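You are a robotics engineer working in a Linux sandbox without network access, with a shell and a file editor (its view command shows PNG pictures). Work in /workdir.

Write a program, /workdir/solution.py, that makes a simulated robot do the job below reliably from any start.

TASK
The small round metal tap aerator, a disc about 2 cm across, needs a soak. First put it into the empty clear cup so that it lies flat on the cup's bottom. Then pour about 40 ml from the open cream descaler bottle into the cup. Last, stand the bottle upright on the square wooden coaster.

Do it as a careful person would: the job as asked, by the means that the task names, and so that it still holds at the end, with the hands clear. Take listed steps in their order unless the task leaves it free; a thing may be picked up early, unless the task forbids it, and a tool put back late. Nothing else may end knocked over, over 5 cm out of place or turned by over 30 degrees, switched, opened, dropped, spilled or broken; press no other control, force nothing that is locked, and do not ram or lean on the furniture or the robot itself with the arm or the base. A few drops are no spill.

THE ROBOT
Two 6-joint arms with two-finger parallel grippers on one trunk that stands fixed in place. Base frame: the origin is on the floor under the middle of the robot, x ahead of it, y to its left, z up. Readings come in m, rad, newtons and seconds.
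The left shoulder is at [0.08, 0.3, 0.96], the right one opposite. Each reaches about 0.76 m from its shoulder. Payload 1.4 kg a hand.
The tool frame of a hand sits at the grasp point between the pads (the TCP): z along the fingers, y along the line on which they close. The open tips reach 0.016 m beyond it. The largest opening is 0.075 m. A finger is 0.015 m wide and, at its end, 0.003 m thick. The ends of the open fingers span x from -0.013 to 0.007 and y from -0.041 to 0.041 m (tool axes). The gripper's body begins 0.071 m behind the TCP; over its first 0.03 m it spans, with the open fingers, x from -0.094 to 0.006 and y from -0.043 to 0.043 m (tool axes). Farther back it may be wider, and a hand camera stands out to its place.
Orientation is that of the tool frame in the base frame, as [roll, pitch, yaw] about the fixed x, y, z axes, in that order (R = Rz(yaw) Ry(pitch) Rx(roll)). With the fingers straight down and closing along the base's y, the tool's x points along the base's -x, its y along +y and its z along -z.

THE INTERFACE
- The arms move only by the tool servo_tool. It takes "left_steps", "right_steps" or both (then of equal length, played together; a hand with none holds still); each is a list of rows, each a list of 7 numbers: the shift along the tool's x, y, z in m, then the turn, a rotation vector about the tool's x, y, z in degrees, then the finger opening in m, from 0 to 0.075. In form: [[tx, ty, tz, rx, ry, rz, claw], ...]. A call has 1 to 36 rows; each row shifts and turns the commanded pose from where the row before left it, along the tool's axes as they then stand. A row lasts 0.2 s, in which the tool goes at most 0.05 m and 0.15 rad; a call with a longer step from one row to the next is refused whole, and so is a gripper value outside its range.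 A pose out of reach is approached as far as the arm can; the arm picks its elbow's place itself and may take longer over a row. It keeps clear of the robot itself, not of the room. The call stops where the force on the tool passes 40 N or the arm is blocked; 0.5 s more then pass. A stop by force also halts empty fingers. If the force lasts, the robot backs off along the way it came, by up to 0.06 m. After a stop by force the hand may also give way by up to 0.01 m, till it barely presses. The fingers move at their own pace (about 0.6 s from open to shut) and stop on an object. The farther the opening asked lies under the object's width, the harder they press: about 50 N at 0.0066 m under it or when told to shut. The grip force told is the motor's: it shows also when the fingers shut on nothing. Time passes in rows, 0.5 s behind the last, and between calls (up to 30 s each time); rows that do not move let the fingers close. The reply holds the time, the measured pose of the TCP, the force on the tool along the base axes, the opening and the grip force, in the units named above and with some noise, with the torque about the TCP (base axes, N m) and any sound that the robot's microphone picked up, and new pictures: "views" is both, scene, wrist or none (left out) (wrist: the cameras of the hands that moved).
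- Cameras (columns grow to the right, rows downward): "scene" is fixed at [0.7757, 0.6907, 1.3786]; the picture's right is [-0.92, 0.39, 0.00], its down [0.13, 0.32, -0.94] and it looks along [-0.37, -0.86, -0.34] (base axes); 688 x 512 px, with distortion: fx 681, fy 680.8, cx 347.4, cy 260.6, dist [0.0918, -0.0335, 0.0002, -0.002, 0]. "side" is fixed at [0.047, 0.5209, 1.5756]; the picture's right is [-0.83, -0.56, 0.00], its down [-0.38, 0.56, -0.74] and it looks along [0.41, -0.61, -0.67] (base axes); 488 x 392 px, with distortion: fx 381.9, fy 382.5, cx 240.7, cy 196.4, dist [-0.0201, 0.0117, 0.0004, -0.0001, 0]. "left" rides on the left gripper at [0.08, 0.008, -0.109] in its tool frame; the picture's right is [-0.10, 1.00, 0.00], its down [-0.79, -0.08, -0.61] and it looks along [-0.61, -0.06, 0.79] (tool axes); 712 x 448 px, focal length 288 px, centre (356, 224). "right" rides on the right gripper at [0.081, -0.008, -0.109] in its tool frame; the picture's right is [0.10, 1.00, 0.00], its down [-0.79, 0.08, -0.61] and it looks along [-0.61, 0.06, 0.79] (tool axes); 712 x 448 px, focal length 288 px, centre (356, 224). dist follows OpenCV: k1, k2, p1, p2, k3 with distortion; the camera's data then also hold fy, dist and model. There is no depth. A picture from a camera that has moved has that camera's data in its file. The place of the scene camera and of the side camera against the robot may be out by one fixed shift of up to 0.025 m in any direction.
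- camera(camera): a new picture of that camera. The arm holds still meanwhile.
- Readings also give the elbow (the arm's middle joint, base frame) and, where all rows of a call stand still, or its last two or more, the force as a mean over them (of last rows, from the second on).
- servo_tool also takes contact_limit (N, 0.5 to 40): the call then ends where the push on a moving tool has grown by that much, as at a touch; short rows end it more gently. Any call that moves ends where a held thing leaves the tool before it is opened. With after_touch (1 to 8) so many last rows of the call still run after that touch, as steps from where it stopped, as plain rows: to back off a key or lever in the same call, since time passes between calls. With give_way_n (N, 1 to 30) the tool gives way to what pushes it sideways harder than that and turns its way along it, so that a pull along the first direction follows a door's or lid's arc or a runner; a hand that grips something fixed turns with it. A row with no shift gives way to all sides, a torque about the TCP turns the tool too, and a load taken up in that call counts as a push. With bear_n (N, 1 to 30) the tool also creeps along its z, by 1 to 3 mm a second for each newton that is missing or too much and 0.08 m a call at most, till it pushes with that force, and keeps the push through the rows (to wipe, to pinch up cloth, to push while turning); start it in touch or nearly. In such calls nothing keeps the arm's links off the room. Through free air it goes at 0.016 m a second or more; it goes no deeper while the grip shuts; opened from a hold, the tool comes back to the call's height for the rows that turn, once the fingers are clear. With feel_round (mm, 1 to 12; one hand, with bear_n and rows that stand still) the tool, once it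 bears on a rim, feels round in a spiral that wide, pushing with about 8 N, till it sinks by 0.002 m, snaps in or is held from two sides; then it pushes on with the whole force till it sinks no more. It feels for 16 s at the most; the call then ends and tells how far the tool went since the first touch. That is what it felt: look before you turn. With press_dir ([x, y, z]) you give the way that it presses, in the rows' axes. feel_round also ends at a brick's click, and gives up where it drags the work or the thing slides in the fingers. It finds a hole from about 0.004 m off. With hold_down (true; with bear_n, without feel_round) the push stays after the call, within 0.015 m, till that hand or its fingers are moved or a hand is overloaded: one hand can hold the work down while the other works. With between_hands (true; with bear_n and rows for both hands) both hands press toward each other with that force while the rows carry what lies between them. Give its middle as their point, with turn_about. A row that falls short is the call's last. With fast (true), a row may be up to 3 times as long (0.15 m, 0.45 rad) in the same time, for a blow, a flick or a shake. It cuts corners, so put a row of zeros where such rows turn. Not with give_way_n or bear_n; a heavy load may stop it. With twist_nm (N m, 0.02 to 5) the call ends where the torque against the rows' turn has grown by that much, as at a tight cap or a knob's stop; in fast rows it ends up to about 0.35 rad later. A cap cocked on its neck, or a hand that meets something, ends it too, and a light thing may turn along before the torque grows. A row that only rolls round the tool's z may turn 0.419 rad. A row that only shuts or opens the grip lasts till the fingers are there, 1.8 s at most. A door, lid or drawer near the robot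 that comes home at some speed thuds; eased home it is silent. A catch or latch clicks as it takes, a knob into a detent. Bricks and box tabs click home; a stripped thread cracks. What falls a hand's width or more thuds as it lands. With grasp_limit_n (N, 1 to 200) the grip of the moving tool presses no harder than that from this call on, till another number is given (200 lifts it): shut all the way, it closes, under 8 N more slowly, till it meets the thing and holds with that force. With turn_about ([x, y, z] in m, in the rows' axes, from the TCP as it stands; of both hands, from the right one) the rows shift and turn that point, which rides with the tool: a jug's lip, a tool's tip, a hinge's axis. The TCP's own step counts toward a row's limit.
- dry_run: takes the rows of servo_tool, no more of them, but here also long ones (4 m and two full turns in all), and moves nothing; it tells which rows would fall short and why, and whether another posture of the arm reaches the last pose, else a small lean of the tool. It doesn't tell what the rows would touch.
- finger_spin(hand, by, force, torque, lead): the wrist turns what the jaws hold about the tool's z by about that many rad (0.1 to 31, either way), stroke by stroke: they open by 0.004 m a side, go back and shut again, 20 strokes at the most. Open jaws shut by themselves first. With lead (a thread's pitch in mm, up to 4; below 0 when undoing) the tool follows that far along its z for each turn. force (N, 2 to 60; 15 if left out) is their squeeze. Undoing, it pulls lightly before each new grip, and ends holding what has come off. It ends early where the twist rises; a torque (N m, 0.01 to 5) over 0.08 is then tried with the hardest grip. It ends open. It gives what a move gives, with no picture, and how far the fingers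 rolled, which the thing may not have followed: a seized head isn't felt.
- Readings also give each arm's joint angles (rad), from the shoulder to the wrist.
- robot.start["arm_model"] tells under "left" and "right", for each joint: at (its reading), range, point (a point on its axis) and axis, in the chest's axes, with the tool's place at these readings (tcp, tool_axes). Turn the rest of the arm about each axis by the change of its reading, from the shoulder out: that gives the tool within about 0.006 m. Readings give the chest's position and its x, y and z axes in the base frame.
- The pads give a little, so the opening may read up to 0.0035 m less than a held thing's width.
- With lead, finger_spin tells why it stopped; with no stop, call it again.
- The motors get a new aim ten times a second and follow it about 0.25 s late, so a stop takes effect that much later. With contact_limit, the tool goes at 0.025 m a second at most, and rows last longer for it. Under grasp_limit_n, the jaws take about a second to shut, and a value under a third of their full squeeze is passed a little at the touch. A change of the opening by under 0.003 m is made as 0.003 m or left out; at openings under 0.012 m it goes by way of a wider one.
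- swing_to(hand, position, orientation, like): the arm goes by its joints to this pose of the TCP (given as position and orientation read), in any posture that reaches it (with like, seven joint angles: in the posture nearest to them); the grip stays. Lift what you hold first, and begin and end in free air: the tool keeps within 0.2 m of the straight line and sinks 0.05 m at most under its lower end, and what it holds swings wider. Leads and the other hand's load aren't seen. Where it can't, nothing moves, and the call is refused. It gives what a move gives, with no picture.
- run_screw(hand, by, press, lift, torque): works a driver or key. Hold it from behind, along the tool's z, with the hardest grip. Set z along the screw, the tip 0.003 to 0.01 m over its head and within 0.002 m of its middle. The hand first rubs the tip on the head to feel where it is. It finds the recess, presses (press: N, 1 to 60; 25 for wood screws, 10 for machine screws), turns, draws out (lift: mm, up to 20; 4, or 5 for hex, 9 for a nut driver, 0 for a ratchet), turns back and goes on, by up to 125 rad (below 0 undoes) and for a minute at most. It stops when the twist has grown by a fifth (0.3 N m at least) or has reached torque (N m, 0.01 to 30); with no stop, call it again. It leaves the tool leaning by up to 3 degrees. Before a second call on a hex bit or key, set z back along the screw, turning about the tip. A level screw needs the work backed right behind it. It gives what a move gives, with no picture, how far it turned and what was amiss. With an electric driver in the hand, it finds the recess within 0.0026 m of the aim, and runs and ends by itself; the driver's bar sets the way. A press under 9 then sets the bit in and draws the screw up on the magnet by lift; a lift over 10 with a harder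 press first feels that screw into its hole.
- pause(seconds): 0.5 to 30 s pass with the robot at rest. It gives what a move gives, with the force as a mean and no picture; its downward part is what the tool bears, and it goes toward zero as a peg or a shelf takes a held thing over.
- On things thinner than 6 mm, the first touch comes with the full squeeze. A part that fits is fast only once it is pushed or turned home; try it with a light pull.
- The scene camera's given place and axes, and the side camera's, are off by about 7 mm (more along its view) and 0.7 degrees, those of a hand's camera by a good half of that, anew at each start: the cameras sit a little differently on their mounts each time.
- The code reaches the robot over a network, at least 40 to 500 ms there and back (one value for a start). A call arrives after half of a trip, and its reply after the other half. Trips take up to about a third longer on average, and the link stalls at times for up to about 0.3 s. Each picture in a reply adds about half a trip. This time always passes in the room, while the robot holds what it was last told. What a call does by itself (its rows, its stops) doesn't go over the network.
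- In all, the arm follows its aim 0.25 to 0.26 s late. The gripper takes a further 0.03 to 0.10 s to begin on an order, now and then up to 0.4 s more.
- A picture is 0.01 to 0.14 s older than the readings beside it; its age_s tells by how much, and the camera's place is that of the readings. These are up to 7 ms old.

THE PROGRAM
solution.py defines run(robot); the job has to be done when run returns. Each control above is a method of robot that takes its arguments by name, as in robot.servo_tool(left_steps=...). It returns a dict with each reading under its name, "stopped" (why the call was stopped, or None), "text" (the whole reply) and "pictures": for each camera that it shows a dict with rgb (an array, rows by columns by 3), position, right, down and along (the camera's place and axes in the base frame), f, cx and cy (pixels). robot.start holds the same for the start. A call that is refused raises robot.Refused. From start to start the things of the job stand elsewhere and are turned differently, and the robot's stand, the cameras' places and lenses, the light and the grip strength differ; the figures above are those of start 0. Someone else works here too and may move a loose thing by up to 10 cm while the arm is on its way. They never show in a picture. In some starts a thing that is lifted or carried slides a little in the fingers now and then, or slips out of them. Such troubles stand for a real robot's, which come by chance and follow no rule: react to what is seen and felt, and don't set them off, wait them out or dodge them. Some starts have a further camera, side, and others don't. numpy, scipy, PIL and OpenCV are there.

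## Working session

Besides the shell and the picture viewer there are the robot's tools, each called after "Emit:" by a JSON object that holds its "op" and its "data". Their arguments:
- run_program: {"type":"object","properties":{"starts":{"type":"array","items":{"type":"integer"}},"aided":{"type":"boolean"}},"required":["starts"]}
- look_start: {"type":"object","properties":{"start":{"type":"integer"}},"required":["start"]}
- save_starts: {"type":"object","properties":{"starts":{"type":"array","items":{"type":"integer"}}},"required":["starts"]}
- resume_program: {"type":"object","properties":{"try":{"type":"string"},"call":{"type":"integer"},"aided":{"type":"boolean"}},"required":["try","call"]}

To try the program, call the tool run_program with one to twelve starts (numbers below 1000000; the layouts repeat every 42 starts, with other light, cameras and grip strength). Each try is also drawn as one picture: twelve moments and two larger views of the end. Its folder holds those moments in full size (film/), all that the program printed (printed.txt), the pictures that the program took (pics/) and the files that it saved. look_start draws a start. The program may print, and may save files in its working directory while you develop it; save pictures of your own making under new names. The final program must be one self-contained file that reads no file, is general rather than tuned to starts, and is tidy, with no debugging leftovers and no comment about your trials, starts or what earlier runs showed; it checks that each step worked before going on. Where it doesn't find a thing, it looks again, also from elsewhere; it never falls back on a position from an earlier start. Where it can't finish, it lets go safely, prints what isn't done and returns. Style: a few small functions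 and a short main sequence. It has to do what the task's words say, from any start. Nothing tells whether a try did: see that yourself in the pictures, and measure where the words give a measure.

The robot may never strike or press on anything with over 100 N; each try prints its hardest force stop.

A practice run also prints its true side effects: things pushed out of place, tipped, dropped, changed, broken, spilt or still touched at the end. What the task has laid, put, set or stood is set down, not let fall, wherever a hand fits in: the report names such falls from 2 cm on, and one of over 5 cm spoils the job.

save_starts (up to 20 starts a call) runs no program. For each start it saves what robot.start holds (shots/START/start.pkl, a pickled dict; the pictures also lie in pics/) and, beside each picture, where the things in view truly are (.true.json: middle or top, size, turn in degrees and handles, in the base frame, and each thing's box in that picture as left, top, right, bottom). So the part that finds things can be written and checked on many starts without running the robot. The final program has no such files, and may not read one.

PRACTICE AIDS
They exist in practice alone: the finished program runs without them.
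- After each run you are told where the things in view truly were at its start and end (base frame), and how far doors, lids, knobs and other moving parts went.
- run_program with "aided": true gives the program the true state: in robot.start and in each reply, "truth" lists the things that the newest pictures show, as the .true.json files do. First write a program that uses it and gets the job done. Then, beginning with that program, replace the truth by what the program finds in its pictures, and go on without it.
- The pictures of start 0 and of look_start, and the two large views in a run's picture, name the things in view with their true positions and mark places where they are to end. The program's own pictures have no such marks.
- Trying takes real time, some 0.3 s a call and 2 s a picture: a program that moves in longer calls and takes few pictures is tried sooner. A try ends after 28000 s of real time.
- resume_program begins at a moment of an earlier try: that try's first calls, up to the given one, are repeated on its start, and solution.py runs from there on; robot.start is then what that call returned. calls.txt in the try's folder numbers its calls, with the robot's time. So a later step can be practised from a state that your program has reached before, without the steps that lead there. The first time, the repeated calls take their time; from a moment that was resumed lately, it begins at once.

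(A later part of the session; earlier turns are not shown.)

Emit:
{"op": "run_program", "data": {"starts": [16,19,1,3,4,5,13,14,15,17,18,22], "aided": true}}

```text
start 16: the program ran to its end; ended at 562 s after 283 calls; force stops 0; side effects: none; picture: runs/048_start16/film.png
truly, at the start (base frame, m): tap aerator middle [0.604, 0.119, 0.906], turned 90.0 degrees; dosing cup middle [0.698, 0.025, 0.93], turned -166.0 degrees; descaler bottle middle [0.644, -0.136, 0.965], turned 124.0 degrees; split wooden coaster middle [0.491, -0.204, 0.906], turned 98.0 degrees; touch-up paint tray middle [0.53, 0.46, 0.91], turned -90.0 degrees; paint pad middle [0.53, 0.135, 0.927], turned -90.0 degrees; right tool drawer middle [0.636, -0.23, 0.761], slid to 0.0 (shut 0.0, open 0.336); left tool drawer middle [0.636, 0.43, 0.761], slid to 0.0 (shut 0.0, open 0.336); pressure sprayer middle [0.63, -0.486, 1.006], turned -90.0 degrees; glue gun switch middle [0.722, 0.362, 0.935], turned to -0.0 degrees (shut 0.0, open 40.0); glue gun middle [0.769, 0.35, 0.915], turned -90.0 degrees; trimmer battery middle [0.58, 0.6, 0.932], turned -90.0 degrees; sprayer vent key middle [0.676, -0.485, 1.056], slid to -0.0 (shut 0.0, open 0.003); glue gun trigger middle [0.772, 0.367, 0.915], slid to -0.0 (shut 0.0, open 0.014); sprayer pump handle middle [0.63, -0.485, 1.141], slid to -0.0 (shut 0.0, open 0.09); dish soap bottle flip lid middle [0.234, -0.682, 0.776], turned to -0.0 degrees (shut 0.0, open 150.0)
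truly, at the end (base frame, m): dosing cup middle [0.683, 0.034, 0.93], turned -175.0 degrees; descaler bottle middle [0.488, -0.221, 0.977], turned 118.0 degrees; split wooden coaster middle [0.491, -0.204, 0.906], turned 98.0 degrees; touch-up paint tray middle [0.53, 0.46, 0.91], turned -90.0 degrees; sprayer pump handle middle [0.63, -0.485, 1.141], slid to -0.0 (shut 0.0, open 0.09); paint pad middle [0.53, 0.135, 0.927], turned -90.0 degrees; soap bar middle [0.216, -0.686, 1.0], turned -177.0 degrees; pressure sprayer middle [0.63, -0.486, 1.006], turned -90.0 degrees; sprayer thumb trigger middle [0.63, -0.547, 1.105], slid to -0.0 (shut 0.0, open 0.003); soap bar middle [0.219, -0.686, 0.973], turned 179.0 degrees; toothpaste tube middle [0.096, -0.677, 1.03], turned -179.0 degrees; sprayer vent key middle [0.676, -0.485, 1.056], slid to -0.0 (shut 0.0, open 0.003); trimmer battery middle [0.58, 0.6, 0.932], turned -90.0 degrees
truly, parts that move: right tool drawer slides from 0 (shut) to 336 (open) mm: 0 at the start, 0 to 0 on the way, 0 at the end; left tool drawer slides from 0 (shut) to 336 (open) mm: 0 at the start, 0 to 0 on the way, 0 at the end; glue gun switch turns from 0 (shut) to 40 (open) degrees: -0 at the start, -0 to -0 on the way, -0 at the end; sprayer vent key slides from 0 (shut) to 3 (open) mm: -0 at the start, -0 to -0 on the way, -0 at the end; glue gun trigger slides from 0 (shut) to 14 (open) mm: -0 at the start, -0 to -0 on the way, -0 at the end; sprayer pump handle slides from 0 (shut) to 90 (open) mm: -0 at the start, -0 to -0 on the way, -0 at the end; dish soap bottle flip lid turns from 0 (shut) to 150 (open) degrees: -0 at the start, -0 to -0 on the way, -0 at the end; sprayer thumb trigger slides from 0 (shut) to 3 (open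) mm: -0 at the start, -0 to -0 on the way, -0 at the end

start 19: the program ran to its end; ended at 613 s after 329 calls; force stops 0; side effects: none; picture: runs/048_start19/film.png
truly, at the start (base frame, m): tap aerator middle [0.65, 0.222, 0.906], turned -129.0 degrees; dosing cup middle [0.722, 0.191, 0.93], turned -101.0 degrees; descaler bottle middle [0.679, -0.005, 0.965], turned -7.0 degrees; split wooden coaster middle [0.614, -0.167, 0.906], turned 84.0 degrees; paint pad middle [0.643, 0.32, 0.927], turned -90.0 degrees; touch-up paint tray middle [0.58, 0.51, 0.91], turned -90.0 degrees; right tool drawer middle [0.686, -0.18, 0.761], slid to 0.0 (shut 0.0, open 0.336); left tool drawer middle [0.686, 0.48, 0.761], slid to 0.0 (shut 0.0, open 0.336); pressure sprayer middle [0.743, -0.301, 1.006], turned -90.0 degrees; dish soap bottle flip lid middle [0.284, -0.632, 0.776], turned to -0.0 degrees (shut 0.0, open 150.0); soap bar middle [0.269, -0.636, 0.973], turned 179.0 degrees; soap bar middle [0.266, -0.636, 1.0], turned -177.0 degrees; glue gun switch middle [0.772, 0.412, 0.935], turned to -0.0 degrees (shut 0.0, open 40.0); glue gun middle [0.819, 0.4, 0.915], turned -90.0 degrees; dish soap bottle flip lid middle [0.285, -0.686, 0.776], turned to -0.0 degrees (shut 0.0, open 150.0); sprayer thumb trigger middle [0.743, -0.362, 1.105], slid to -0.0 (shut 0.0, open 0.003)
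truly, at the end (base frame, m): dosing cup middle [0.701, 0.192, 0.93], turned -96.0 degrees; descaler bottle middle [0.633, -0.167, 0.977], turned -48.0 degrees; split wooden coaster middle [0.614, -0.167, 0.906], turned 84.0 degrees; soap bar middle [0.266, -0.636, 1.0], turned -177.0 degrees; soap bar middle [0.269, -0.636, 0.973], turned 179.0 degrees; toothpaste tube middle [0.146, -0.627, 1.03], turned -179.0 degrees; toothpaste tube middle [0.14, -0.673, 1.03], turned -176.0 degrees; soap bar middle [0.267, -0.706, 1.0], turned 179.0 degrees; touch-up paint tray middle [0.58, 0.51, 0.91], turned -90.0 degrees; paint pad middle [0.643, 0.32, 0.927], turned -90.0 degrees; shampoo bottle middle [0.032, -0.628, 1.061], turned -175.0 degrees; soap bar middle [0.268, -0.706, 0.973], turned 177.0 degrees; toothpaste tube middle [0.146, -0.719, 1.03], turned 177.0 degrees; sprayer pump handle middle [0.743, -0.3, 1.141], slid to -0.0 (shut 0.0, open 0.09); sprayer thumb trigger middle [0.743, -0.362, 1.105], slid to -0.0 (shut 0.0, open 0.003)
truly, parts that move: right tool drawer slides from 0 (shut) to 336 (open) mm: 0 at the start, 0 to 0 on the way, 0 at the end; left tool drawer slides from 0 (shut) to 336 (open) mm: 0 at the start, 0 to 0 on the way, 0 at the end; dish soap bottle flip lid turns from 0 (shut) to 150 (open) degrees: -0 at the start, -0 to -0 on the way, -0 at the end; glue gun switch turns from 0 (shut) to 40 (open) degrees: -0 at the start, -0 to -0 on the way, -0 at the end; dish soap bottle flip lid turns from 0 (shut) to 150 (open) degrees: -0 at the start, -0 to -0 on the way, -0 at the end; sprayer thumb trigger slides from 0 (shut) to 3 (open) mm: -0 at the start, -0 to -0 on the way, -0 at the end; sprayer vent key slides from 0 (shut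) to 3 (open) mm: -0 at the start, -0 to -0 on the way, -0 at the end; sprayer pump handle slides from 0 (shut) to 90 (open) mm: -0 at the start, -0 to -0 on the way, -0 at the end

start 1: the program ran to its end; ended at 404 s after 220 calls; force stops 0; side effects: none; picture: runs/048_start1/film.png
truly, at the start (base frame, m): tap aerator middle [0.649, -0.061, 0.906], turned -8.0 degrees; dosing cup middle [0.53, -0.149, 0.93], turned -29.0 degrees; descaler bottle middle [0.743, -0.171, 0.965], turned -81.0 degrees; split wooden coaster middle [0.509, -0.313, 0.906], turned 174.0 degrees; touch-up paint tray middle [0.53, 0.46, 0.91], turned -90.0 degrees; paint pad middle [0.53, 0.083, 0.927], turned -90.0 degrees; right tool drawer middle [0.636, -0.23, 0.761], slid to 0.0 (shut 0.0, open 0.336); left tool drawer middle [0.636, 0.43, 0.761], slid to 0.0 (shut 0.0, open 0.336); glue gun switch middle [0.722, 0.362, 0.935], turned to -0.0 degrees (shut 0.0, open 40.0); pressure sprayer middle [0.63, -0.538, 1.006], turned -90.0 degrees; trimmer battery middle [0.58, 0.6, 0.932], turned -90.0 degrees; glue gun middle [0.769, 0.35, 0.915], turned -90.0 degrees; glue gun trigger middle [0.772, 0.367, 0.915], slid to -0.0 (shut 0.0, open 0.014); sprayer vent key middle [0.676, -0.537, 1.056], slid to -0.0 (shut 0.0, open 0.003); sprayer pump handle middle [0.63, -0.537, 1.141], slid to -0.0 (shut 0.0, open 0.09); soap bar middle [0.219, -0.686, 0.973], turned 179.0 degrees
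truly, at the end (base frame, m): dosing cup middle [0.531, -0.147, 0.93], turned -27.0 degrees; descaler bottle middle [0.517, -0.309, 0.977], turned -88.0 degrees; split wooden coaster middle [0.509, -0.313, 0.906], turned 174.0 degrees; touch-up paint tray middle [0.53, 0.46, 0.91], turned -90.0 degrees; soap bar middle [0.216, -0.686, 1.0], turned -177.0 degrees; sprayer pump handle middle [0.63, -0.537, 1.141], slid to -0.0 (shut 0.0, open 0.09); paint pad middle [0.53, 0.083, 0.927], turned -90.0 degrees; soap bar middle [0.219, -0.686, 0.973], turned 179.0 degrees; toothpaste tube middle [0.096, -0.677, 1.03], turned -179.0 degrees; pressure sprayer middle [0.63, -0.538, 1.006], turned -90.0 degrees; sprayer thumb trigger middle [0.63, -0.599, 1.105], slid to -0.0 (shut 0.0, open 0.003); sprayer vent key middle [0.676, -0.537, 1.056], slid to -0.0 (shut 0.0, open 0.003); trimmer battery middle [0.58, 0.6, 0.932], turned -90.0 degrees
truly, parts that move: right tool drawer slides from 0 (shut) to 336 (open) mm: 0 at the start, 0 to 0 on the way, 0 at the end; left tool drawer slides from 0 (shut) to 336 (open) mm: 0 at the start, 0 to 0 on the way, 0 at the end; glue gun switch turns from 0 (shut) to 40 (open) degrees: -0 at the start, -0 to -0 on the way, -0 at the end; glue gun trigger slides from 0 (shut) to 14 (open) mm: -0 at the start, -0 to -0 on the way, -0 at the end; sprayer vent key slides from 0 (shut) to 3 (open) mm: -0 at the start, -0 to -0 on the way, -0 at the end; sprayer pump handle slides from 0 (shut) to 90 (open) mm: -0 at the start, -0 to -0 on the way, -0 at the end; sprayer thumb trigger slides from 0 (shut) to 3 (open) mm: -0 at the start, -0 to -0 on the way, -0 at the end; lantern switch turns from 0 (shut) to 40 (open) degrees: 0 at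 the start, 0 to 0 on the way, 0 at the end

start 3: the program ran to its end; ended at 445 s after 256 calls; force stops 0; side effects: none; picture: runs/048_start3/film.png
truly, at the start (base frame, m): tap aerator middle [0.618, 0.109, 0.906], turned 154.0 degrees; dosing cup middle [0.526, 0.121, 0.93], turned -4.0 degrees; descaler bottle middle [0.718, 0.011, 0.965], turned -137.0 degrees; split wooden coaster middle [0.505, -0.095, 0.906], turned -138.0 degrees; touch-up paint tray middle [0.53, 0.36, 0.91], turned -90.0 degrees; paint pad middle [0.53, 0.241, 0.927], turned -90.0 degrees; pressure sprayer middle [0.63, -0.38, 1.006], turned -90.0 degrees; left tool drawer middle [0.636, 0.33, 0.761], slid to 0.0 (shut 0.0, open 0.336); right tool drawer middle [0.636, -0.33, 0.761], slid to 0.0 (shut 0.0, open 0.336); trimmer battery middle [0.58, 0.5, 0.932], turned -90.0 degrees; sprayer vent key middle [0.676, -0.379, 1.056], slid to -0.0 (shut 0.0, open 0.003); sprayer thumb trigger middle [0.63, -0.441, 1.105], slid to -0.0 (shut 0.0, open 0.003); glue gun middle [0.769, 0.25, 0.915], turned -90.0 degrees; sprayer pump handle middle [0.63, -0.379, 1.141], slid to -0.0 (shut 0.0, open 0.09); trimmer battery middle [0.58, 0.62, 0.932], turned -90.0 degrees; glue gun trigger middle [0.772, 0.267, 0.915], slid to -0.0 (shut 0.0, open 0.014)
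truly, at the end (base frame, m): dosing cup middle [0.529, 0.131, 0.93], turned -1.0 degrees; descaler bottle middle [0.516, -0.092, 0.977], turned -137.0 degrees; split wooden coaster middle [0.505, -0.095, 0.906], turned -138.0 degrees; touch-up paint tray middle [0.53, 0.36, 0.91], turned -90.0 degrees; paint pad middle [0.53, 0.241, 0.927], turned -90.0 degrees; sprayer pump handle middle [0.63, -0.379, 1.141], slid to -0.0 (shut 0.0, open 0.09); sprayer thumb trigger middle [0.63, -0.441, 1.105], slid to -0.0 (shut 0.0, open 0.003); pressure sprayer middle [0.63, -0.38, 1.006], turned -90.0 degrees; trimmer battery middle [0.58, 0.5, 0.932], turned -90.0 degrees; sprayer vent key middle [0.676, -0.379, 1.056], slid to -0.0 (shut 0.0, open 0.003)
truly, parts that move: left tool drawer slides from 0 (shut) to 336 (open) mm: 0 at the start, 0 to 0 on the way, 0 at the end; right tool drawer slides from 0 (shut) to 336 (open) mm: 0 at the start, 0 to 0 on the way, 0 at the end; sprayer vent key slides from 0 (shut) to 3 (open) mm: -0 at the start, -0 to -0 on the way, -0 at the end; sprayer thumb trigger slides from 0 (shut) to 3 (open) mm: -0 at the start, -0 to -0 on the way, -0 at the end; sprayer pump handle slides from 0 (shut) to 90 (open) mm: -0 at the start, -0 to -0 on the way, -0 at the end; glue gun trigger slides from 0 (shut) to 14 (open) mm: -0 at the start, -0 to -0 on the way, -0 at the end; glue gun switch turns from 0 (shut) to 40 (open) degrees: -0 at the start, -0 to -0 on the way, -0 at the end; lantern switch turns from 0 (shut) to 40 (open) degrees: 0 at the start, 0 to 0 on the way, 0 at the end
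Taking a fresh look, since the cup has been moved

start 4: the program ran to its end; ended at 648 s after 284 calls; force stops 0; side effects: none; picture: runs/048_start4/film.png
truly, at the start (base frame, m): tap aerator middle [0.66, 0.209, 0.906], turned 84.0 degrees; dosing cup middle [0.464, 0.113, 0.93], turned 163.0 degrees; descaler bottle middle [0.736, -0.042, 0.965], turned -152.0 degrees; split wooden coaster middle [0.475, -0.072, 0.906], turned 142.0 degrees; paint pad middle [0.48, 0.316, 0.927], turned -90.0 degrees; dish soap bottle flip lid middle [0.184, -0.532, 0.776], turned to -0.0 degrees (shut 0.0, open 150.0); soap bar middle [0.169, -0.536, 0.973], turned 179.0 degrees; pressure sprayer middle [0.58, -0.305, 1.006], turned -90.0 degrees; soap bar middle [0.166, -0.536, 1.0], turned -177.0 degrees; dish soap bottle flip lid middle [0.185, -0.586, 0.776], turned to -0.0 degrees (shut 0.0, open 150.0); soap bar middle [0.168, -0.606, 0.973], turned 177.0 degrees; dish soap bottle middle [0.184, -0.533, 0.666], turned 179.0 degrees; soap bar middle [0.167, -0.606, 1.0], turned 179.0 degrees; touch-up paint tray middle [0.48, 0.61, 0.91], turned -90.0 degrees; sprayer vent key middle [0.626, -0.304, 1.056], slid to -0.0 (shut 0.0, open 0.003); toothpaste tube middle [0.046, -0.527, 1.03], turned -179.0 degrees
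truly, at the end (base frame, m): tap aerator middle [0.471, 0.112, 0.91], turned 69.0 degrees; dosing cup middle [0.464, 0.113, 0.93], turned 163.0 degrees; descaler bottle middle [0.777, -0.052, 0.965], turned -137.0 degrees; split wooden coaster middle [0.475, -0.072, 0.906], turned 142.0 degrees; soap bar middle [0.166, -0.536, 1.0], turned -177.0 degrees; sprayer pump handle middle [0.58, -0.304, 1.141], slid to -0.0 (shut 0.0, open 0.09); sprayer thumb trigger middle [0.58, -0.366, 1.105], slid to -0.0 (shut 0.0, open 0.003); paint pad middle [0.48, 0.316, 0.927], turned -90.0 degrees; soap bar middle [0.169, -0.536, 0.973], turned 179.0 degrees; pressure sprayer middle [0.58, -0.305, 1.006], turned -90.0 degrees; soap bar middle [0.167, -0.606, 1.0], turned 179.0 degrees; toothpaste tube middle [0.046, -0.527, 1.03], turned -179.0 degrees; sprayer vent key middle [0.626, -0.304, 1.056], slid to -0.0 (shut 0.0, open 0.003); soap bar middle [0.168, -0.606, 0.973], turned 177.0 degrees; toothpaste tube middle [0.04, -0.573, 1.03], turned -176.0 degrees; soap bar middle [0.169, -0.676, 1.0], turned -177.0 degrees
truly, parts that move: dish soap bottle flip lid turns from 0 (shut) to 150 (open) degrees: -0 at the start, -0 to -0 on the way, -0 at the end; dish soap bottle flip lid turns from 0 (shut) to 150 (open) degrees: -0 at the start, -0 to -0 on the way, -0 at the end; sprayer vent key slides from 0 (shut) to 3 (open) mm: -0 at the start, -0 to -0 on the way, -0 at the end; sprayer pump handle slides from 0 (shut) to 90 (open) mm: -0 at the start, -0 to -0 on the way, -0 at the end; sprayer thumb trigger slides from 0 (shut) to 3 (open) mm: -0 at the start, -0 to -0 on the way, -0 at the end; glue gun switch turns from 0 (shut) to 40 (open) degrees: -0 at the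 start, -0 to -0 on the way, -0 at the end; lantern switch turns from 0 (shut) to 40 (open) degrees: 0 at the start, 0 to 0 on the way, 0 at the end; glue gun trigger slides from 0 (shut) to 14 (open) mm: -0 at the start, -0 to -0 on the way, -0 at the end
Taking a fresh look, since the fingers missed the bottle
Taking a fresh look, since the fingers missed the bottle
Taking a fresh look, since the fingers missed the bottle
Taking a fresh look, since the fingers missed the bottle
Taking a fresh look, since the fingers missed the bottle
Taking a fresh look, since the fingers missed the bottle
Taking a fresh look, since the fingers missed the bottle
Taking a fresh look, since the fingers missed the bottle
Not done: pour descaler, stand bottle on coaster

start 5: the program ran to its end; ended at 379 s after 217 calls; force stops 0; side effects: none; picture: runs/048_start5/film.png
truly, at the start (base frame, m): tap aerator middle [0.591, 0.228, 0.906], turned -162.0 degrees; dosing cup middle [0.491, 0.092, 0.93], turned 99.0 degrees; descaler bottle middle [0.719, -0.106, 0.965], turned -155.0 degrees; split wooden coaster middle [0.599, -0.186, 0.906], turned -89.0 degrees; paint pad middle [0.53, 0.249, 0.927], turned -90.0 degrees; pressure sprayer middle [0.63, -0.372, 1.006], turned -90.0 degrees; touch-up paint tray middle [0.53, 0.56, 0.91], turned -90.0 degrees; right tool drawer middle [0.636, -0.13, 0.761], slid to 0.0 (shut 0.0, open 0.336); sprayer vent key middle [0.676, -0.371, 1.056], slid to -0.0 (shut 0.0, open 0.003); dish soap bottle flip lid middle [0.234, -0.582, 0.776], turned to -0.0 degrees (shut 0.0, open 150.0); sprayer thumb trigger middle [0.63, -0.433, 1.105], slid to -0.0 (shut 0.0, open 0.003); soap bar middle [0.219, -0.586,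 0.973], turned 179.0 degrees; sprayer pump handle middle [0.63, -0.371, 1.141], slid to -0.0 (shut 0.0, open 0.09); left tool drawer middle [0.636, 0.53, 0.761], slid to 0.0 (shut 0.0, open 0.336); soap bar middle [0.216, -0.586, 1.0], turned -177.0 degrees; glue gun switch middle [0.722, 0.462, 0.935], turned to -0.0 degrees (shut 0.0, open 40.0)
truly, at the end (base frame, m): dosing cup middle [0.495, 0.091, 0.93], turned 97.0 degrees; descaler bottle middle [0.612, -0.191, 0.977], turned -172.0 degrees; split wooden coaster middle [0.599, -0.186, 0.906], turned -89.0 degrees; soap bar middle [0.216, -0.586, 1.0], turned -177.0 degrees; soap bar middle [0.219, -0.586, 0.973], turned 179.0 degrees; sprayer pump handle middle [0.63, -0.371, 1.141], slid to -0.0 (shut 0.0, open 0.09); paint pad middle [0.529, 0.249, 0.927], turned -90.0 degrees; toothpaste tube middle [0.096, -0.577, 1.03], turned -179.0 degrees; sprayer thumb trigger middle [0.63, -0.433, 1.105], slid to -0.0 (shut 0.0, open 0.003); pressure sprayer middle [0.63, -0.372, 1.006], turned -90.0 degrees; soap bar middle [0.217, -0.656, 1.0], turned 179.0 degrees; soap bar middle [0.218, -0.656, 0.973], turned 177.0 degrees; toothpaste tube middle [0.09, -0.623, 1.03], turned -176.0 degrees; sprayer vent key middle [0.676, -0.371, 1.056], slid to -0.0 (shut 0.0, open 0.003); shampoo bottle flip lid middle [-0.018, -0.577, 1.166], turned to -0.0 degrees (shut 0.0, open 150.0); touch-up paint tray middle [0.53, 0.56, 0.91], turned -90.0 degrees
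truly, parts that move: right tool drawer slides from 0 (shut) to 336 (open) mm: 0 at the start, 0 to 0 on the way, 0 at the end; sprayer vent key slides from 0 (shut) to 3 (open) mm: -0 at the start, -0 to -0 on the way, -0 at the end; dish soap bottle flip lid turns from 0 (shut) to 150 (open) degrees: -0 at the start, -0 to -0 on the way, -0 at the end; sprayer thumb trigger slides from 0 (shut) to 3 (open) mm: -0 at the start, -0 to -0 on the way, -0 at the end; sprayer pump handle slides from 0 (shut) to 90 (open) mm: -0 at the start, -0 to -0 on the way, -0 at the end; left tool drawer slides from 0 (shut) to 336 (open) mm: 0 at the start, 0 to 0 on the way, 0 at the end; glue gun switch turns from 0 (shut) to 40 (open) degrees: -0 at the start, -0 to -0 on the way, -0 at the end; dish soap bottle flip lid turns from 0 (shut) to 150 (open) degrees: -0 at the start, -0 to -0 on the way, -0 at the end

start 13: the program ran to its end; ended at 257 s after 190 calls; force stops 0; side effects: none; picture: runs/048_start13/film.png
truly, at the start (base frame, m): tap aerator middle [0.427, 0.011, 0.906], turned -162.0 degrees; dosing cup middle [0.486, -0.11, 0.93], turned -80.0 degrees; descaler bottle middle [0.695, -0.291, 0.965], turned -111.0 degrees; split wooden coaster middle [0.446, -0.209, 0.906], turned -178.0 degrees; touch-up paint tray middle [0.48, 0.41, 0.91], turned -90.0 degrees; paint pad middle [0.48, 0.129, 0.927], turned -90.0 degrees; right tool drawer middle [0.586, -0.28, 0.761], slid to 0.0 (shut 0.0, open 0.336); left tool drawer middle [0.586, 0.38, 0.761], slid to 0.0 (shut 0.0, open 0.336); trimmer battery middle [0.53, 0.55, 0.932], turned -90.0 degrees; pressure sprayer middle [0.58, -0.492, 1.006], turned -90.0 degrees; glue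 gun switch middle [0.672, 0.312, 0.935], turned to -0.0 degrees (shut 0.0, open 40.0); glue gun middle [0.719, 0.3, 0.915], turned -90.0 degrees; glue gun trigger middle [0.722, 0.317, 0.915], slid to -0.0 (shut 0.0, open 0.014); sprayer pump handle middle [0.58, -0.491, 1.141], slid to -0.0 (shut 0.0, open 0.09); trimmer battery middle [0.53, 0.67, 0.932], turned -90.0 degrees
truly, at the end (base frame, m): dosing cup middle [0.488, -0.108, 0.93], turned -81.0 degrees; descaler bottle middle [0.449, -0.22, 0.977], turned -60.0 degrees; split wooden coaster middle [0.446, -0.209, 0.906], turned -178.0 degrees; touch-up paint tray middle [0.48, 0.41, 0.91], turned -90.0 degrees; sprayer pump handle middle [0.58, -0.491, 1.141], slid to -0.0 (shut 0.0, open 0.09); paint pad middle [0.48, 0.129, 0.927], turned -90.0 degrees; sprayer thumb trigger middle [0.58, -0.553, 1.105], slid to -0.0 (shut 0.0, open 0.003); pressure sprayer middle [0.58, -0.492, 1.006], turned -90.0 degrees; trimmer battery middle [0.53, 0.55, 0.932], turned -90.0 degrees; glue gun switch middle [0.672, 0.312, 0.935], turned to -0.0 degrees (shut 0.0, open 40.0); soap bar middle [0.166, -0.736, 1.0], turned -177.0 degrees
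truly, parts that move: right tool drawer slides from 0 (shut) to 336 (open) mm: 0 at the start, 0 to 0 on the way, 0 at the end; left tool drawer slides from 0 (shut) to 336 (open) mm: 0 at the start, 0 to 0 on the way, 0 at the end; glue gun switch turns from 0 (shut) to 40 (open) degrees: -0 at the start, -0 to -0 on the way, -0 at the end; glue gun trigger slides from 0 (shut) to 14 (open) mm: -0 at the start, -0 to -0 on the way, -0 at the end; sprayer pump handle slides from 0 (shut) to 90 (open) mm: -0 at the start, -0 to -0 on the way, -0 at the end; sprayer thumb trigger slides from 0 (shut) to 3 (open) mm: -0 at the start, -0 to -0 on the way, -0 at the end; lantern switch turns from 0 (shut) to 40 (open) degrees: 0 at the start, 0 to 0 on the way, 0 at the end; parts drawer b1 slides from 0 (shut) to 105 (open) mm: 0 at the start, 0 to 0 on the way, 0 at the end

start 14: the program ran to its end; ended at 260 s after 174 calls; force stops 0; side effects: none; picture: runs/048_start14/film.png
truly, at the start (base frame, m): tap aerator middle [0.602, 0.138, 0.906], turned -83.0 degrees; dosing cup middle [0.511, 0.121, 0.93], turned 13.0 degrees; descaler bottle middle [0.667, -0.003, 0.965], turned 20.0 degrees; split wooden coaster middle [0.505, -0.074, 0.906], turned -142.0 degrees; paint pad middle [0.475, 0.27, 0.927], turned -90.0 degrees; touch-up paint tray middle [0.53, 0.46, 0.91], turned -90.0 degrees; pressure sprayer middle [0.575, -0.351, 1.006], turned -90.0 degrees; right tool drawer middle [0.636, -0.23, 0.761], slid to 0.0 (shut 0.0, open 0.336); sprayer vent key middle [0.621, -0.35, 1.056], slid to -0.0 (shut 0.0, open 0.003); sprayer thumb trigger middle [0.575, -0.412, 1.105], slid to -0.0 (shut 0.0, open 0.003); sprayer pump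 handle middle [0.575, -0.35, 1.141], slid to -0.0 (shut 0.0, open 0.09); left tool drawer middle [0.636, 0.43, 0.761], slid to 0.0 (shut 0.0, open 0.336); dish soap bottle flip lid middle [0.234, -0.682, 0.776], turned to -0.0 degrees (shut 0.0, open 150.0); soap bar middle [0.219, -0.686, 0.973], turned 179.0 degrees; trimmer battery middle [0.58, 0.6, 0.932], turned -90.0 degrees; soap bar middle [0.216, -0.686, 1.0], turned -177.0 degrees
truly, at the end (base frame, m): dosing cup middle [0.516, 0.116, 0.93], turned 16.0 degrees; descaler bottle middle [0.509, -0.082, 0.977], turned -9.0 degrees; split wooden coaster middle [0.505, -0.074, 0.906], turned -142.0 degrees; sprayer pump handle middle [0.575, -0.35, 1.141], slid to -0.0 (shut 0.0, open 0.09); sprayer thumb trigger middle [0.575, -0.412, 1.105], slid to -0.0 (shut 0.0, open 0.003); paint pad middle [0.475, 0.27, 0.927], turned -90.0 degrees; pressure sprayer middle [0.575, -0.351, 1.006], turned -90.0 degrees; sprayer vent key middle [0.621, -0.35, 1.056], slid to -0.0 (shut 0.0, open 0.003); touch-up paint tray middle [0.53, 0.46, 0.91], turned -90.0 degrees; soap bar middle [0.216, -0.686, 1.0], turned -177.0 degrees; soap bar middle [0.219, -0.686, 0.973], turned 179.0 degrees; toothpaste tube middle [0.096, -0.677, 1.03], turned -179.0 degrees; trimmer battery middle [0.58, 0.6, 0.932], turned -90.0 degrees
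truly, parts that move: right tool drawer slides from 0 (shut) to 336 (open) mm: 0 at the start, 0 to 0 on the way, 0 at the end; sprayer vent key slides from 0 (shut) to 3 (open) mm: -0 at the start, -0 to -0 on the way, -0 at the end; sprayer thumb trigger slides from 0 (shut) to 3 (open) mm: -0 at the start, -0 to -0 on the way, -0 at the end; sprayer pump handle slides from 0 (shut) to 90 (open) mm: -0 at the start, -0 to -0 on the way, -0 at the end; left tool drawer slides from 0 (shut) to 336 (open) mm: 0 at the start, 0 to 0 on the way, 0 at the end; dish soap bottle flip lid turns from 0 (shut) to 150 (open) degrees: -0 at the start, -0 to -0 on the way, -0 at the end; glue gun switch turns from 0 (shut) to 40 (open) degrees: -0 at the start, -0 to -0 on the way, -0 at the end; glue gun trigger slides from 0 (shut) to 14 (open) mm: -0 at the start, -0 to -0 on the way, -0 at the end

start 15: the program ran to its end; ended at 945 s after 501 calls; force stops 0; side effects: none; picture: runs/048_start15/film.png
truly, at the start (base frame, m): tap aerator middle [0.506, 0.106, 0.906], turned 23.0 degrees; dosing cup middle [0.674, 0.148, 0.93], turned -163.0 degrees; descaler bottle middle [0.697, -0.098, 0.965], turned 95.0 degrees; split wooden coaster middle [0.553, -0.162, 0.906], turned -15.0 degrees; paint pad middle [0.53, 0.254, 0.927], turned -90.0 degrees; touch-up paint tray middle [0.53, 0.51, 0.91], turned -90.0 degrees; pressure sprayer middle [0.63, -0.367, 1.006], turned -90.0 degrees; right tool drawer middle [0.636, -0.18, 0.761], slid to 0.0 (shut 0.0, open 0.336); left tool drawer middle [0.636, 0.48, 0.761], slid to 0.0 (shut 0.0, open 0.336); sprayer vent key middle [0.676, -0.366, 1.056], slid to -0.0 (shut 0.0, open 0.003);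 glue gun switch middle [0.722, 0.412, 0.935], turned to -0.0 degrees (shut 0.0, open 40.0); sprayer thumb trigger middle [0.63, -0.428, 1.105], slid to -0.0 (shut 0.0, open 0.003); sprayer pump handle middle [0.63, -0.366, 1.141], slid to -0.0 (shut 0.0, open 0.09); glue gun middle [0.769, 0.4, 0.915], turned -90.0 degrees; dish soap bottle flip lid middle [0.234, -0.632, 0.776], turned to -0.0 degrees (shut 0.0, open 150.0); soap bar middle [0.219, -0.636, 0.973], turned 179.0 degrees
truly, at the end (base frame, m): dosing cup middle [0.711, 0.195, 0.93], turned -168.0 degrees; descaler bottle middle [0.549, -0.17, 0.977], turned 85.0 degrees; split wooden coaster middle [0.553, -0.162, 0.906], turned -15.0 degrees; paint pad middle [0.53, 0.254, 0.927], turned -90.0 degrees; sprayer pump handle middle [0.63, -0.366, 1.141], slid to -0.0 (shut 0.0, open 0.09); soap bar middle [0.216, -0.636, 1.0], turned -177.0 degrees; sprayer thumb trigger middle [0.63, -0.428, 1.105], slid to -0.0 (shut 0.0, open 0.003); soap bar middle [0.219, -0.636, 0.973], turned 179.0 degrees; touch-up paint tray middle [0.53, 0.51, 0.91], turned -90.0 degrees; pressure sprayer middle [0.63, -0.367, 1.006], turned -90.0 degrees; toothpaste tube middle [0.096, -0.627, 1.03], turned -179.0 degrees; sprayer vent key middle [0.676, -0.366, 1.056], slid to -0.0 (shut 0.0, open 0.003); soap bar middle [0.217, -0.706, 1.0], turned 179.0 degrees; toothpaste tube middle [0.09, -0.673, 1.03], turned -176.0 degrees; soap bar middle [0.218, -0.706, 0.973], turned 177.0 degrees; shampoo bottle flip lid middle [-0.018, -0.627, 1.166], turned to -0.0 degrees (shut 0.0, open 150.0)
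truly, parts that move: right tool drawer slides from 0 (shut) to 336 (open) mm: 0 at the start, 0 to 0 on the way, 0 at the end; left tool drawer slides from 0 (shut) to 336 (open) mm: 0 at the start, 0 to 0 on the way, 0 at the end; sprayer vent key slides from 0 (shut) to 3 (open) mm: -0 at the start, -0 to -0 on the way, -0 at the end; glue gun switch turns from 0 (shut) to 40 (open) degrees: -0 at the start, -0 to -0 on the way, -0 at the end; sprayer thumb trigger slides from 0 (shut) to 3 (open) mm: -0 at the start, -0 to -0 on the way, -0 at the end; sprayer pump handle slides from 0 (shut) to 90 (open) mm: -0 at the start, -0 to -0 on the way, -0 at the end; dish soap bottle flip lid turns from 0 (shut) to 150 (open) degrees: -0 at the start, -0 to -0 on the way, -0 at the end; dish soap bottle flip lid turns from 0 (shut) to 150 (open) degrees: -0 at the start, -0 to -0 on the way, -0 at the end
Taking a fresh look, since the cup is not where it was

start 17: the program ran to its end; ended at 355 s after 242 calls; force stops 0; side effects: none; picture: runs/048_start17/film.png
truly, at the start (base frame, m): tap aerator middle [0.712, 0.198, 0.906], turned -109.0 degrees; dosing cup middle [0.542, 0.068, 0.93], turned 163.0 degrees; descaler bottle middle [0.638, 0.047, 0.965], turned 130.0 degrees; split wooden coaster middle [0.633, -0.136, 0.906], turned -177.0 degrees; paint pad middle [0.613, 0.27, 0.927], turned -90.0 degrees; touch-up paint tray middle [0.58, 0.46, 0.91], turned -90.0 degrees; right tool drawer middle [0.686, -0.23, 0.761], slid to 0.0 (shut 0.0, open 0.336); pressure sprayer middle [0.713, -0.351, 1.006], turned -90.0 degrees; left tool drawer middle [0.686, 0.43, 0.761], slid to 0.0 (shut 0.0, open 0.336); trimmer battery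 middle [0.63, 0.6, 0.932], turned -90.0 degrees; sprayer thumb trigger middle [0.713, -0.412, 1.105], slid to -0.0 (shut 0.0, open 0.003); sprayer vent key middle [0.759, -0.35, 1.056], slid to -0.0 (shut 0.0, open 0.003); glue gun middle [0.819, 0.35, 0.915], turned -90.0 degrees; sprayer pump handle middle [0.713, -0.35, 1.141], slid to -0.0 (shut 0.0, open 0.09); soap bar middle [0.269, -0.686, 0.973], turned 179.0 degrees; soap bar middle [0.266, -0.686, 1.0], turned -177.0 degrees
truly, at the end (base frame, m): dosing cup middle [0.546, 0.065, 0.93], turned 160.0 degrees; descaler bottle middle [0.639, -0.146, 0.977], turned 115.0 degrees; split wooden coaster middle [0.633, -0.136, 0.906], turned -177.0 degrees; soap bar middle [0.266, -0.686, 1.0], turned -177.0 degrees; paint pad middle [0.613, 0.27, 0.927], turned -90.0 degrees; touch-up paint tray middle [0.58, 0.46, 0.91], turned -90.0 degrees; soap bar middle [0.269, -0.686, 0.973], turned 179.0 degrees; toothpaste tube middle [0.146, -0.677, 1.03], turned -179.0 degrees; sprayer pump handle middle [0.713, -0.35, 1.141], slid to -0.0 (shut 0.0, open 0.09); sprayer thumb trigger middle [0.713, -0.412, 1.105], slid to -0.0 (shut 0.0, open 0.003); pressure sprayer middle [0.713, -0.351, 1.006], turned -90.0 degrees; toothpaste tube middle [0.14, -0.723, 1.03], turned -176.0 degrees
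truly, parts that move: right tool drawer slides from 0 (shut) to 336 (open) mm: 0 at the start, 0 to 0 on the way, 0 at the end; left tool drawer slides from 0 (shut) to 336 (open) mm: 0 at the start, 0 to 0 on the way, 0 at the end; sprayer thumb trigger slides from 0 (shut) to 3 (open) mm: -0 at the start, -0 to -0 on the way, -0 at the end; sprayer vent key slides from 0 (shut) to 3 (open) mm: -0 at the start, -0 to -0 on the way, -0 at the end; sprayer pump handle slides from 0 (shut) to 90 (open) mm: -0 at the start, -0 to -0 on the way, -0 at the end; glue gun switch turns from 0 (shut) to 40 (open) degrees: -0 at the start, -0 to -0 on the way, -0 at the end; glue gun trigger slides from 0 (shut) to 14 (open) mm: -0 at the start, -0 to -0 on the way, -0 at the end; lantern switch turns from 0 (shut) to 40 (open) degrees: 0 at the start, 0 to 0 on the way, 0 at the end

start 18: the program ran to its end; ended at 405 s after 202 calls; force stops 0; side effects: none; picture: runs/048_start18/film.png
truly, at the start (base frame, m): tap aerator middle [0.493, 0.136, 0.906], turned 88.0 degrees; dosing cup middle [0.637, 0.201, 0.93], turned -178.0 degrees; descaler bottle middle [0.658, -0.025, 0.965], turned 118.0 degrees; split wooden coaster middle [0.551, -0.145, 0.906], turned 16.0 degrees; paint pad middle [0.53, 0.282, 0.927], turned -90.0 degrees; touch-up paint tray middle [0.53, 0.51, 0.91], turned -90.0 degrees; pressure sprayer middle [0.63, -0.339, 1.006], turned -90.0 degrees; right tool drawer middle [0.636, -0.18, 0.761], slid to 0.0 (shut 0.0, open 0.336); left tool drawer middle [0.636, 0.48, 0.761], slid to 0.0 (shut 0.0, open 0.336); sprayer vent key middle [0.676, -0.338, 1.056], slid to -0.0 (shut 0.0, open 0.003); sprayer thumb trigger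 middle [0.63, -0.4, 1.105], slid to -0.0 (shut 0.0, open 0.003); sprayer pump handle middle [0.63, -0.338, 1.141], slid to -0.0 (shut 0.0, open 0.09); glue gun middle [0.769, 0.4, 0.915], turned -90.0 degrees; dish soap bottle flip lid middle [0.234, -0.632, 0.776], turned to -0.0 degrees (shut 0.0, open 150.0); soap bar middle [0.219, -0.636, 0.973], turned 179.0 degrees; soap bar middle [0.216, -0.636, 1.0], turned -177.0 degrees
truly, at the end (base frame, m): dosing cup middle [0.601, 0.109, 0.93], turned -179.0 degrees; descaler bottle middle [0.539, -0.167, 0.977], turned 106.0 degrees; split wooden coaster middle [0.551, -0.145, 0.906], turned 16.0 degrees; sprayer pump handle middle [0.63, -0.338, 1.141], slid to -0.0 (shut 0.0, open 0.09); paint pad middle [0.53, 0.282, 0.927], turned -90.0 degrees; sprayer thumb trigger middle [0.63, -0.4, 1.105], slid to -0.0 (shut 0.0, open 0.003); soap bar middle [0.216, -0.636, 1.0], turned -177.0 degrees; soap bar middle [0.219, -0.636, 0.973], turned 179.0 degrees; pressure sprayer middle [0.63, -0.339, 1.006], turned -90.0 degrees; toothpaste tube middle [0.096, -0.627, 1.03], turned -179.0 degrees; touch-up paint tray middle [0.53, 0.51, 0.91], turned -90.0 degrees; sprayer vent key middle [0.676, -0.338, 1.056], slid to -0.0 (shut 0.0, open 0.003); soap bar middle [0.217, -0.706, 1.0], turned 179.0 degrees; toothpaste tube middle [0.09, -0.673, 1.03], turned -176.0 degrees; soap bar middle [0.218, -0.706, 0.973], turned 177.0 degrees; shampoo bottle flip lid middle [-0.018, -0.627, 1.166], turned to -0.0 degrees (shut 0.0, open 150.0)
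truly, parts that move: right tool drawer slides from 0 (shut) to 336 (open) mm: 0 at the start, 0 to 0 on the way, 0 at the end; left tool drawer slides from 0 (shut) to 336 (open) mm: 0 at the start, 0 to 0 on the way, 0 at the end; sprayer vent key slides from 0 (shut) to 3 (open) mm: -0 at the start, -0 to -0 on the way, -0 at the end; sprayer thumb trigger slides from 0 (shut) to 3 (open) mm: -0 at the start, -0 to -0 on the way, -0 at the end; sprayer pump handle slides from 0 (shut) to 90 (open) mm: -0 at the start, -0 to -0 on the way, -0 at the end; dish soap bottle flip lid turns from 0 (shut) to 150 (open) degrees: -0 at the start, -0 to -0 on the way, -0 at the end; dish soap bottle flip lid turns from 0 (shut) to 150 (open) degrees: -0 at the start, -0 to -0 on the way, -0 at the end; dish soap bottle flip lid turns from 0 (shut) to 150 (open) degrees: -0 at the start, -0 to -0 on the way, -0 at the end
Taking a fresh look, since the cup is not where it was

start 22: the program ran to its end; ended at 408 s after 267 calls; force stops 0; side effects: none; picture: runs/048_start22/film.png
truly, at the start (base frame, m): tap aerator middle [0.589, 0.285, 0.906], turned -91.0 degrees; dosing cup middle [0.596, 0.072, 0.93], turned -73.0 degrees; descaler bottle middle [0.689, -0.006, 0.965], turned 82.0 degrees; split wooden coaster middle [0.539, -0.168, 0.906], turned 81.0 degrees; paint pad middle [0.498, 0.27, 0.927], turned -90.0 degrees; touch-up paint tray middle [0.53, 0.46, 0.91], turned -90.0 degrees; pressure sprayer middle [0.598, -0.351, 1.006], turned -90.0 degrees; right tool drawer middle [0.636, -0.23, 0.761], slid to 0.0 (shut 0.0, open 0.336); left tool drawer middle [0.636, 0.43, 0.761], slid to 0.0 (shut 0.0, open 0.336); sprayer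 vent key middle [0.644, -0.35, 1.056], slid to -0.0 (shut 0.0, open 0.003); sprayer thumb trigger middle [0.598, -0.412, 1.105], slid to -0.0 (shut 0.0, open 0.003); sprayer pump handle middle [0.598, -0.35, 1.141], slid to -0.0 (shut 0.0, open 0.09); dish soap bottle flip lid middle [0.234, -0.682, 0.776], turned to -0.0 degrees (shut 0.0, open 150.0); trimmer battery middle [0.58, 0.6, 0.932], turned -90.0 degrees; glue gun switch middle [0.722, 0.362, 0.935], turned to -0.0 degrees (shut 0.0, open 40.0); glue gun middle [0.769, 0.35, 0.915], turned -90.0 degrees
truly, at the end (base frame, m): dosing cup middle [0.599, 0.063, 0.93], turned -79.0 degrees; descaler bottle middle [0.541, -0.168, 0.977], turned 72.0 degrees; split wooden coaster middle [0.539, -0.168, 0.906], turned 81.0 degrees; sprayer pump handle middle [0.598, -0.35, 1.141], slid to -0.0 (shut 0.0, open 0.09); paint pad middle [0.498, 0.27, 0.927], turned -90.0 degrees; sprayer thumb trigger middle [0.598, -0.412, 1.105], slid to -0.0 (shut 0.0, open 0.003); pressure sprayer middle [0.598, -0.351, 1.006], turned -90.0 degrees; touch-up paint tray middle [0.53, 0.46, 0.91], turned -90.0 degrees; sprayer vent key middle [0.644, -0.35, 1.056], slid to -0.0 (shut 0.0, open 0.003); soap bar middle [0.216, -0.686, 1.0], turned -177.0 degrees; soap bar middle [0.219, -0.686, 0.973], turned 179.0 degrees; toothpaste tube middle [0.096, -0.677, 1.03], turned -179.0 degrees; trimmer battery middle [0.58, 0.6, 0.932], turned -90.0 degrees
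truly, parts that move: right tool drawer slides from 0 (shut) to 336 (open) mm: 0 at the start, 0 to 0 on the way, 0 at the end; left tool drawer slides from 0 (shut) to 336 (open) mm: 0 at the start, 0 to 0 on the way, 0 at the end; sprayer vent key slides from 0 (shut) to 3 (open) mm: -0 at the start, -0 to -0 on the way, -0 at the end; sprayer thumb trigger slides from 0 (shut) to 3 (open) mm: -0 at the start, -0 to -0 on the way, -0 at the end; sprayer pump handle slides from 0 (shut) to 90 (open) mm: -0 at the start, -0 to -0 on the way, -0 at the end; dish soap bottle flip lid turns from 0 (shut) to 150 (open) degrees: -0 at the start, -0 to -0 on the way, -0 at the end; glue gun switch turns from 0 (shut) to 40 (open) degrees: -0 at the start, -0 to -0 on the way, -0 at the end; lantern switch turns from 0 (shut) to 40 (open) degrees: 0 at the start, 0 to 0 on the way, 0 at the end
```

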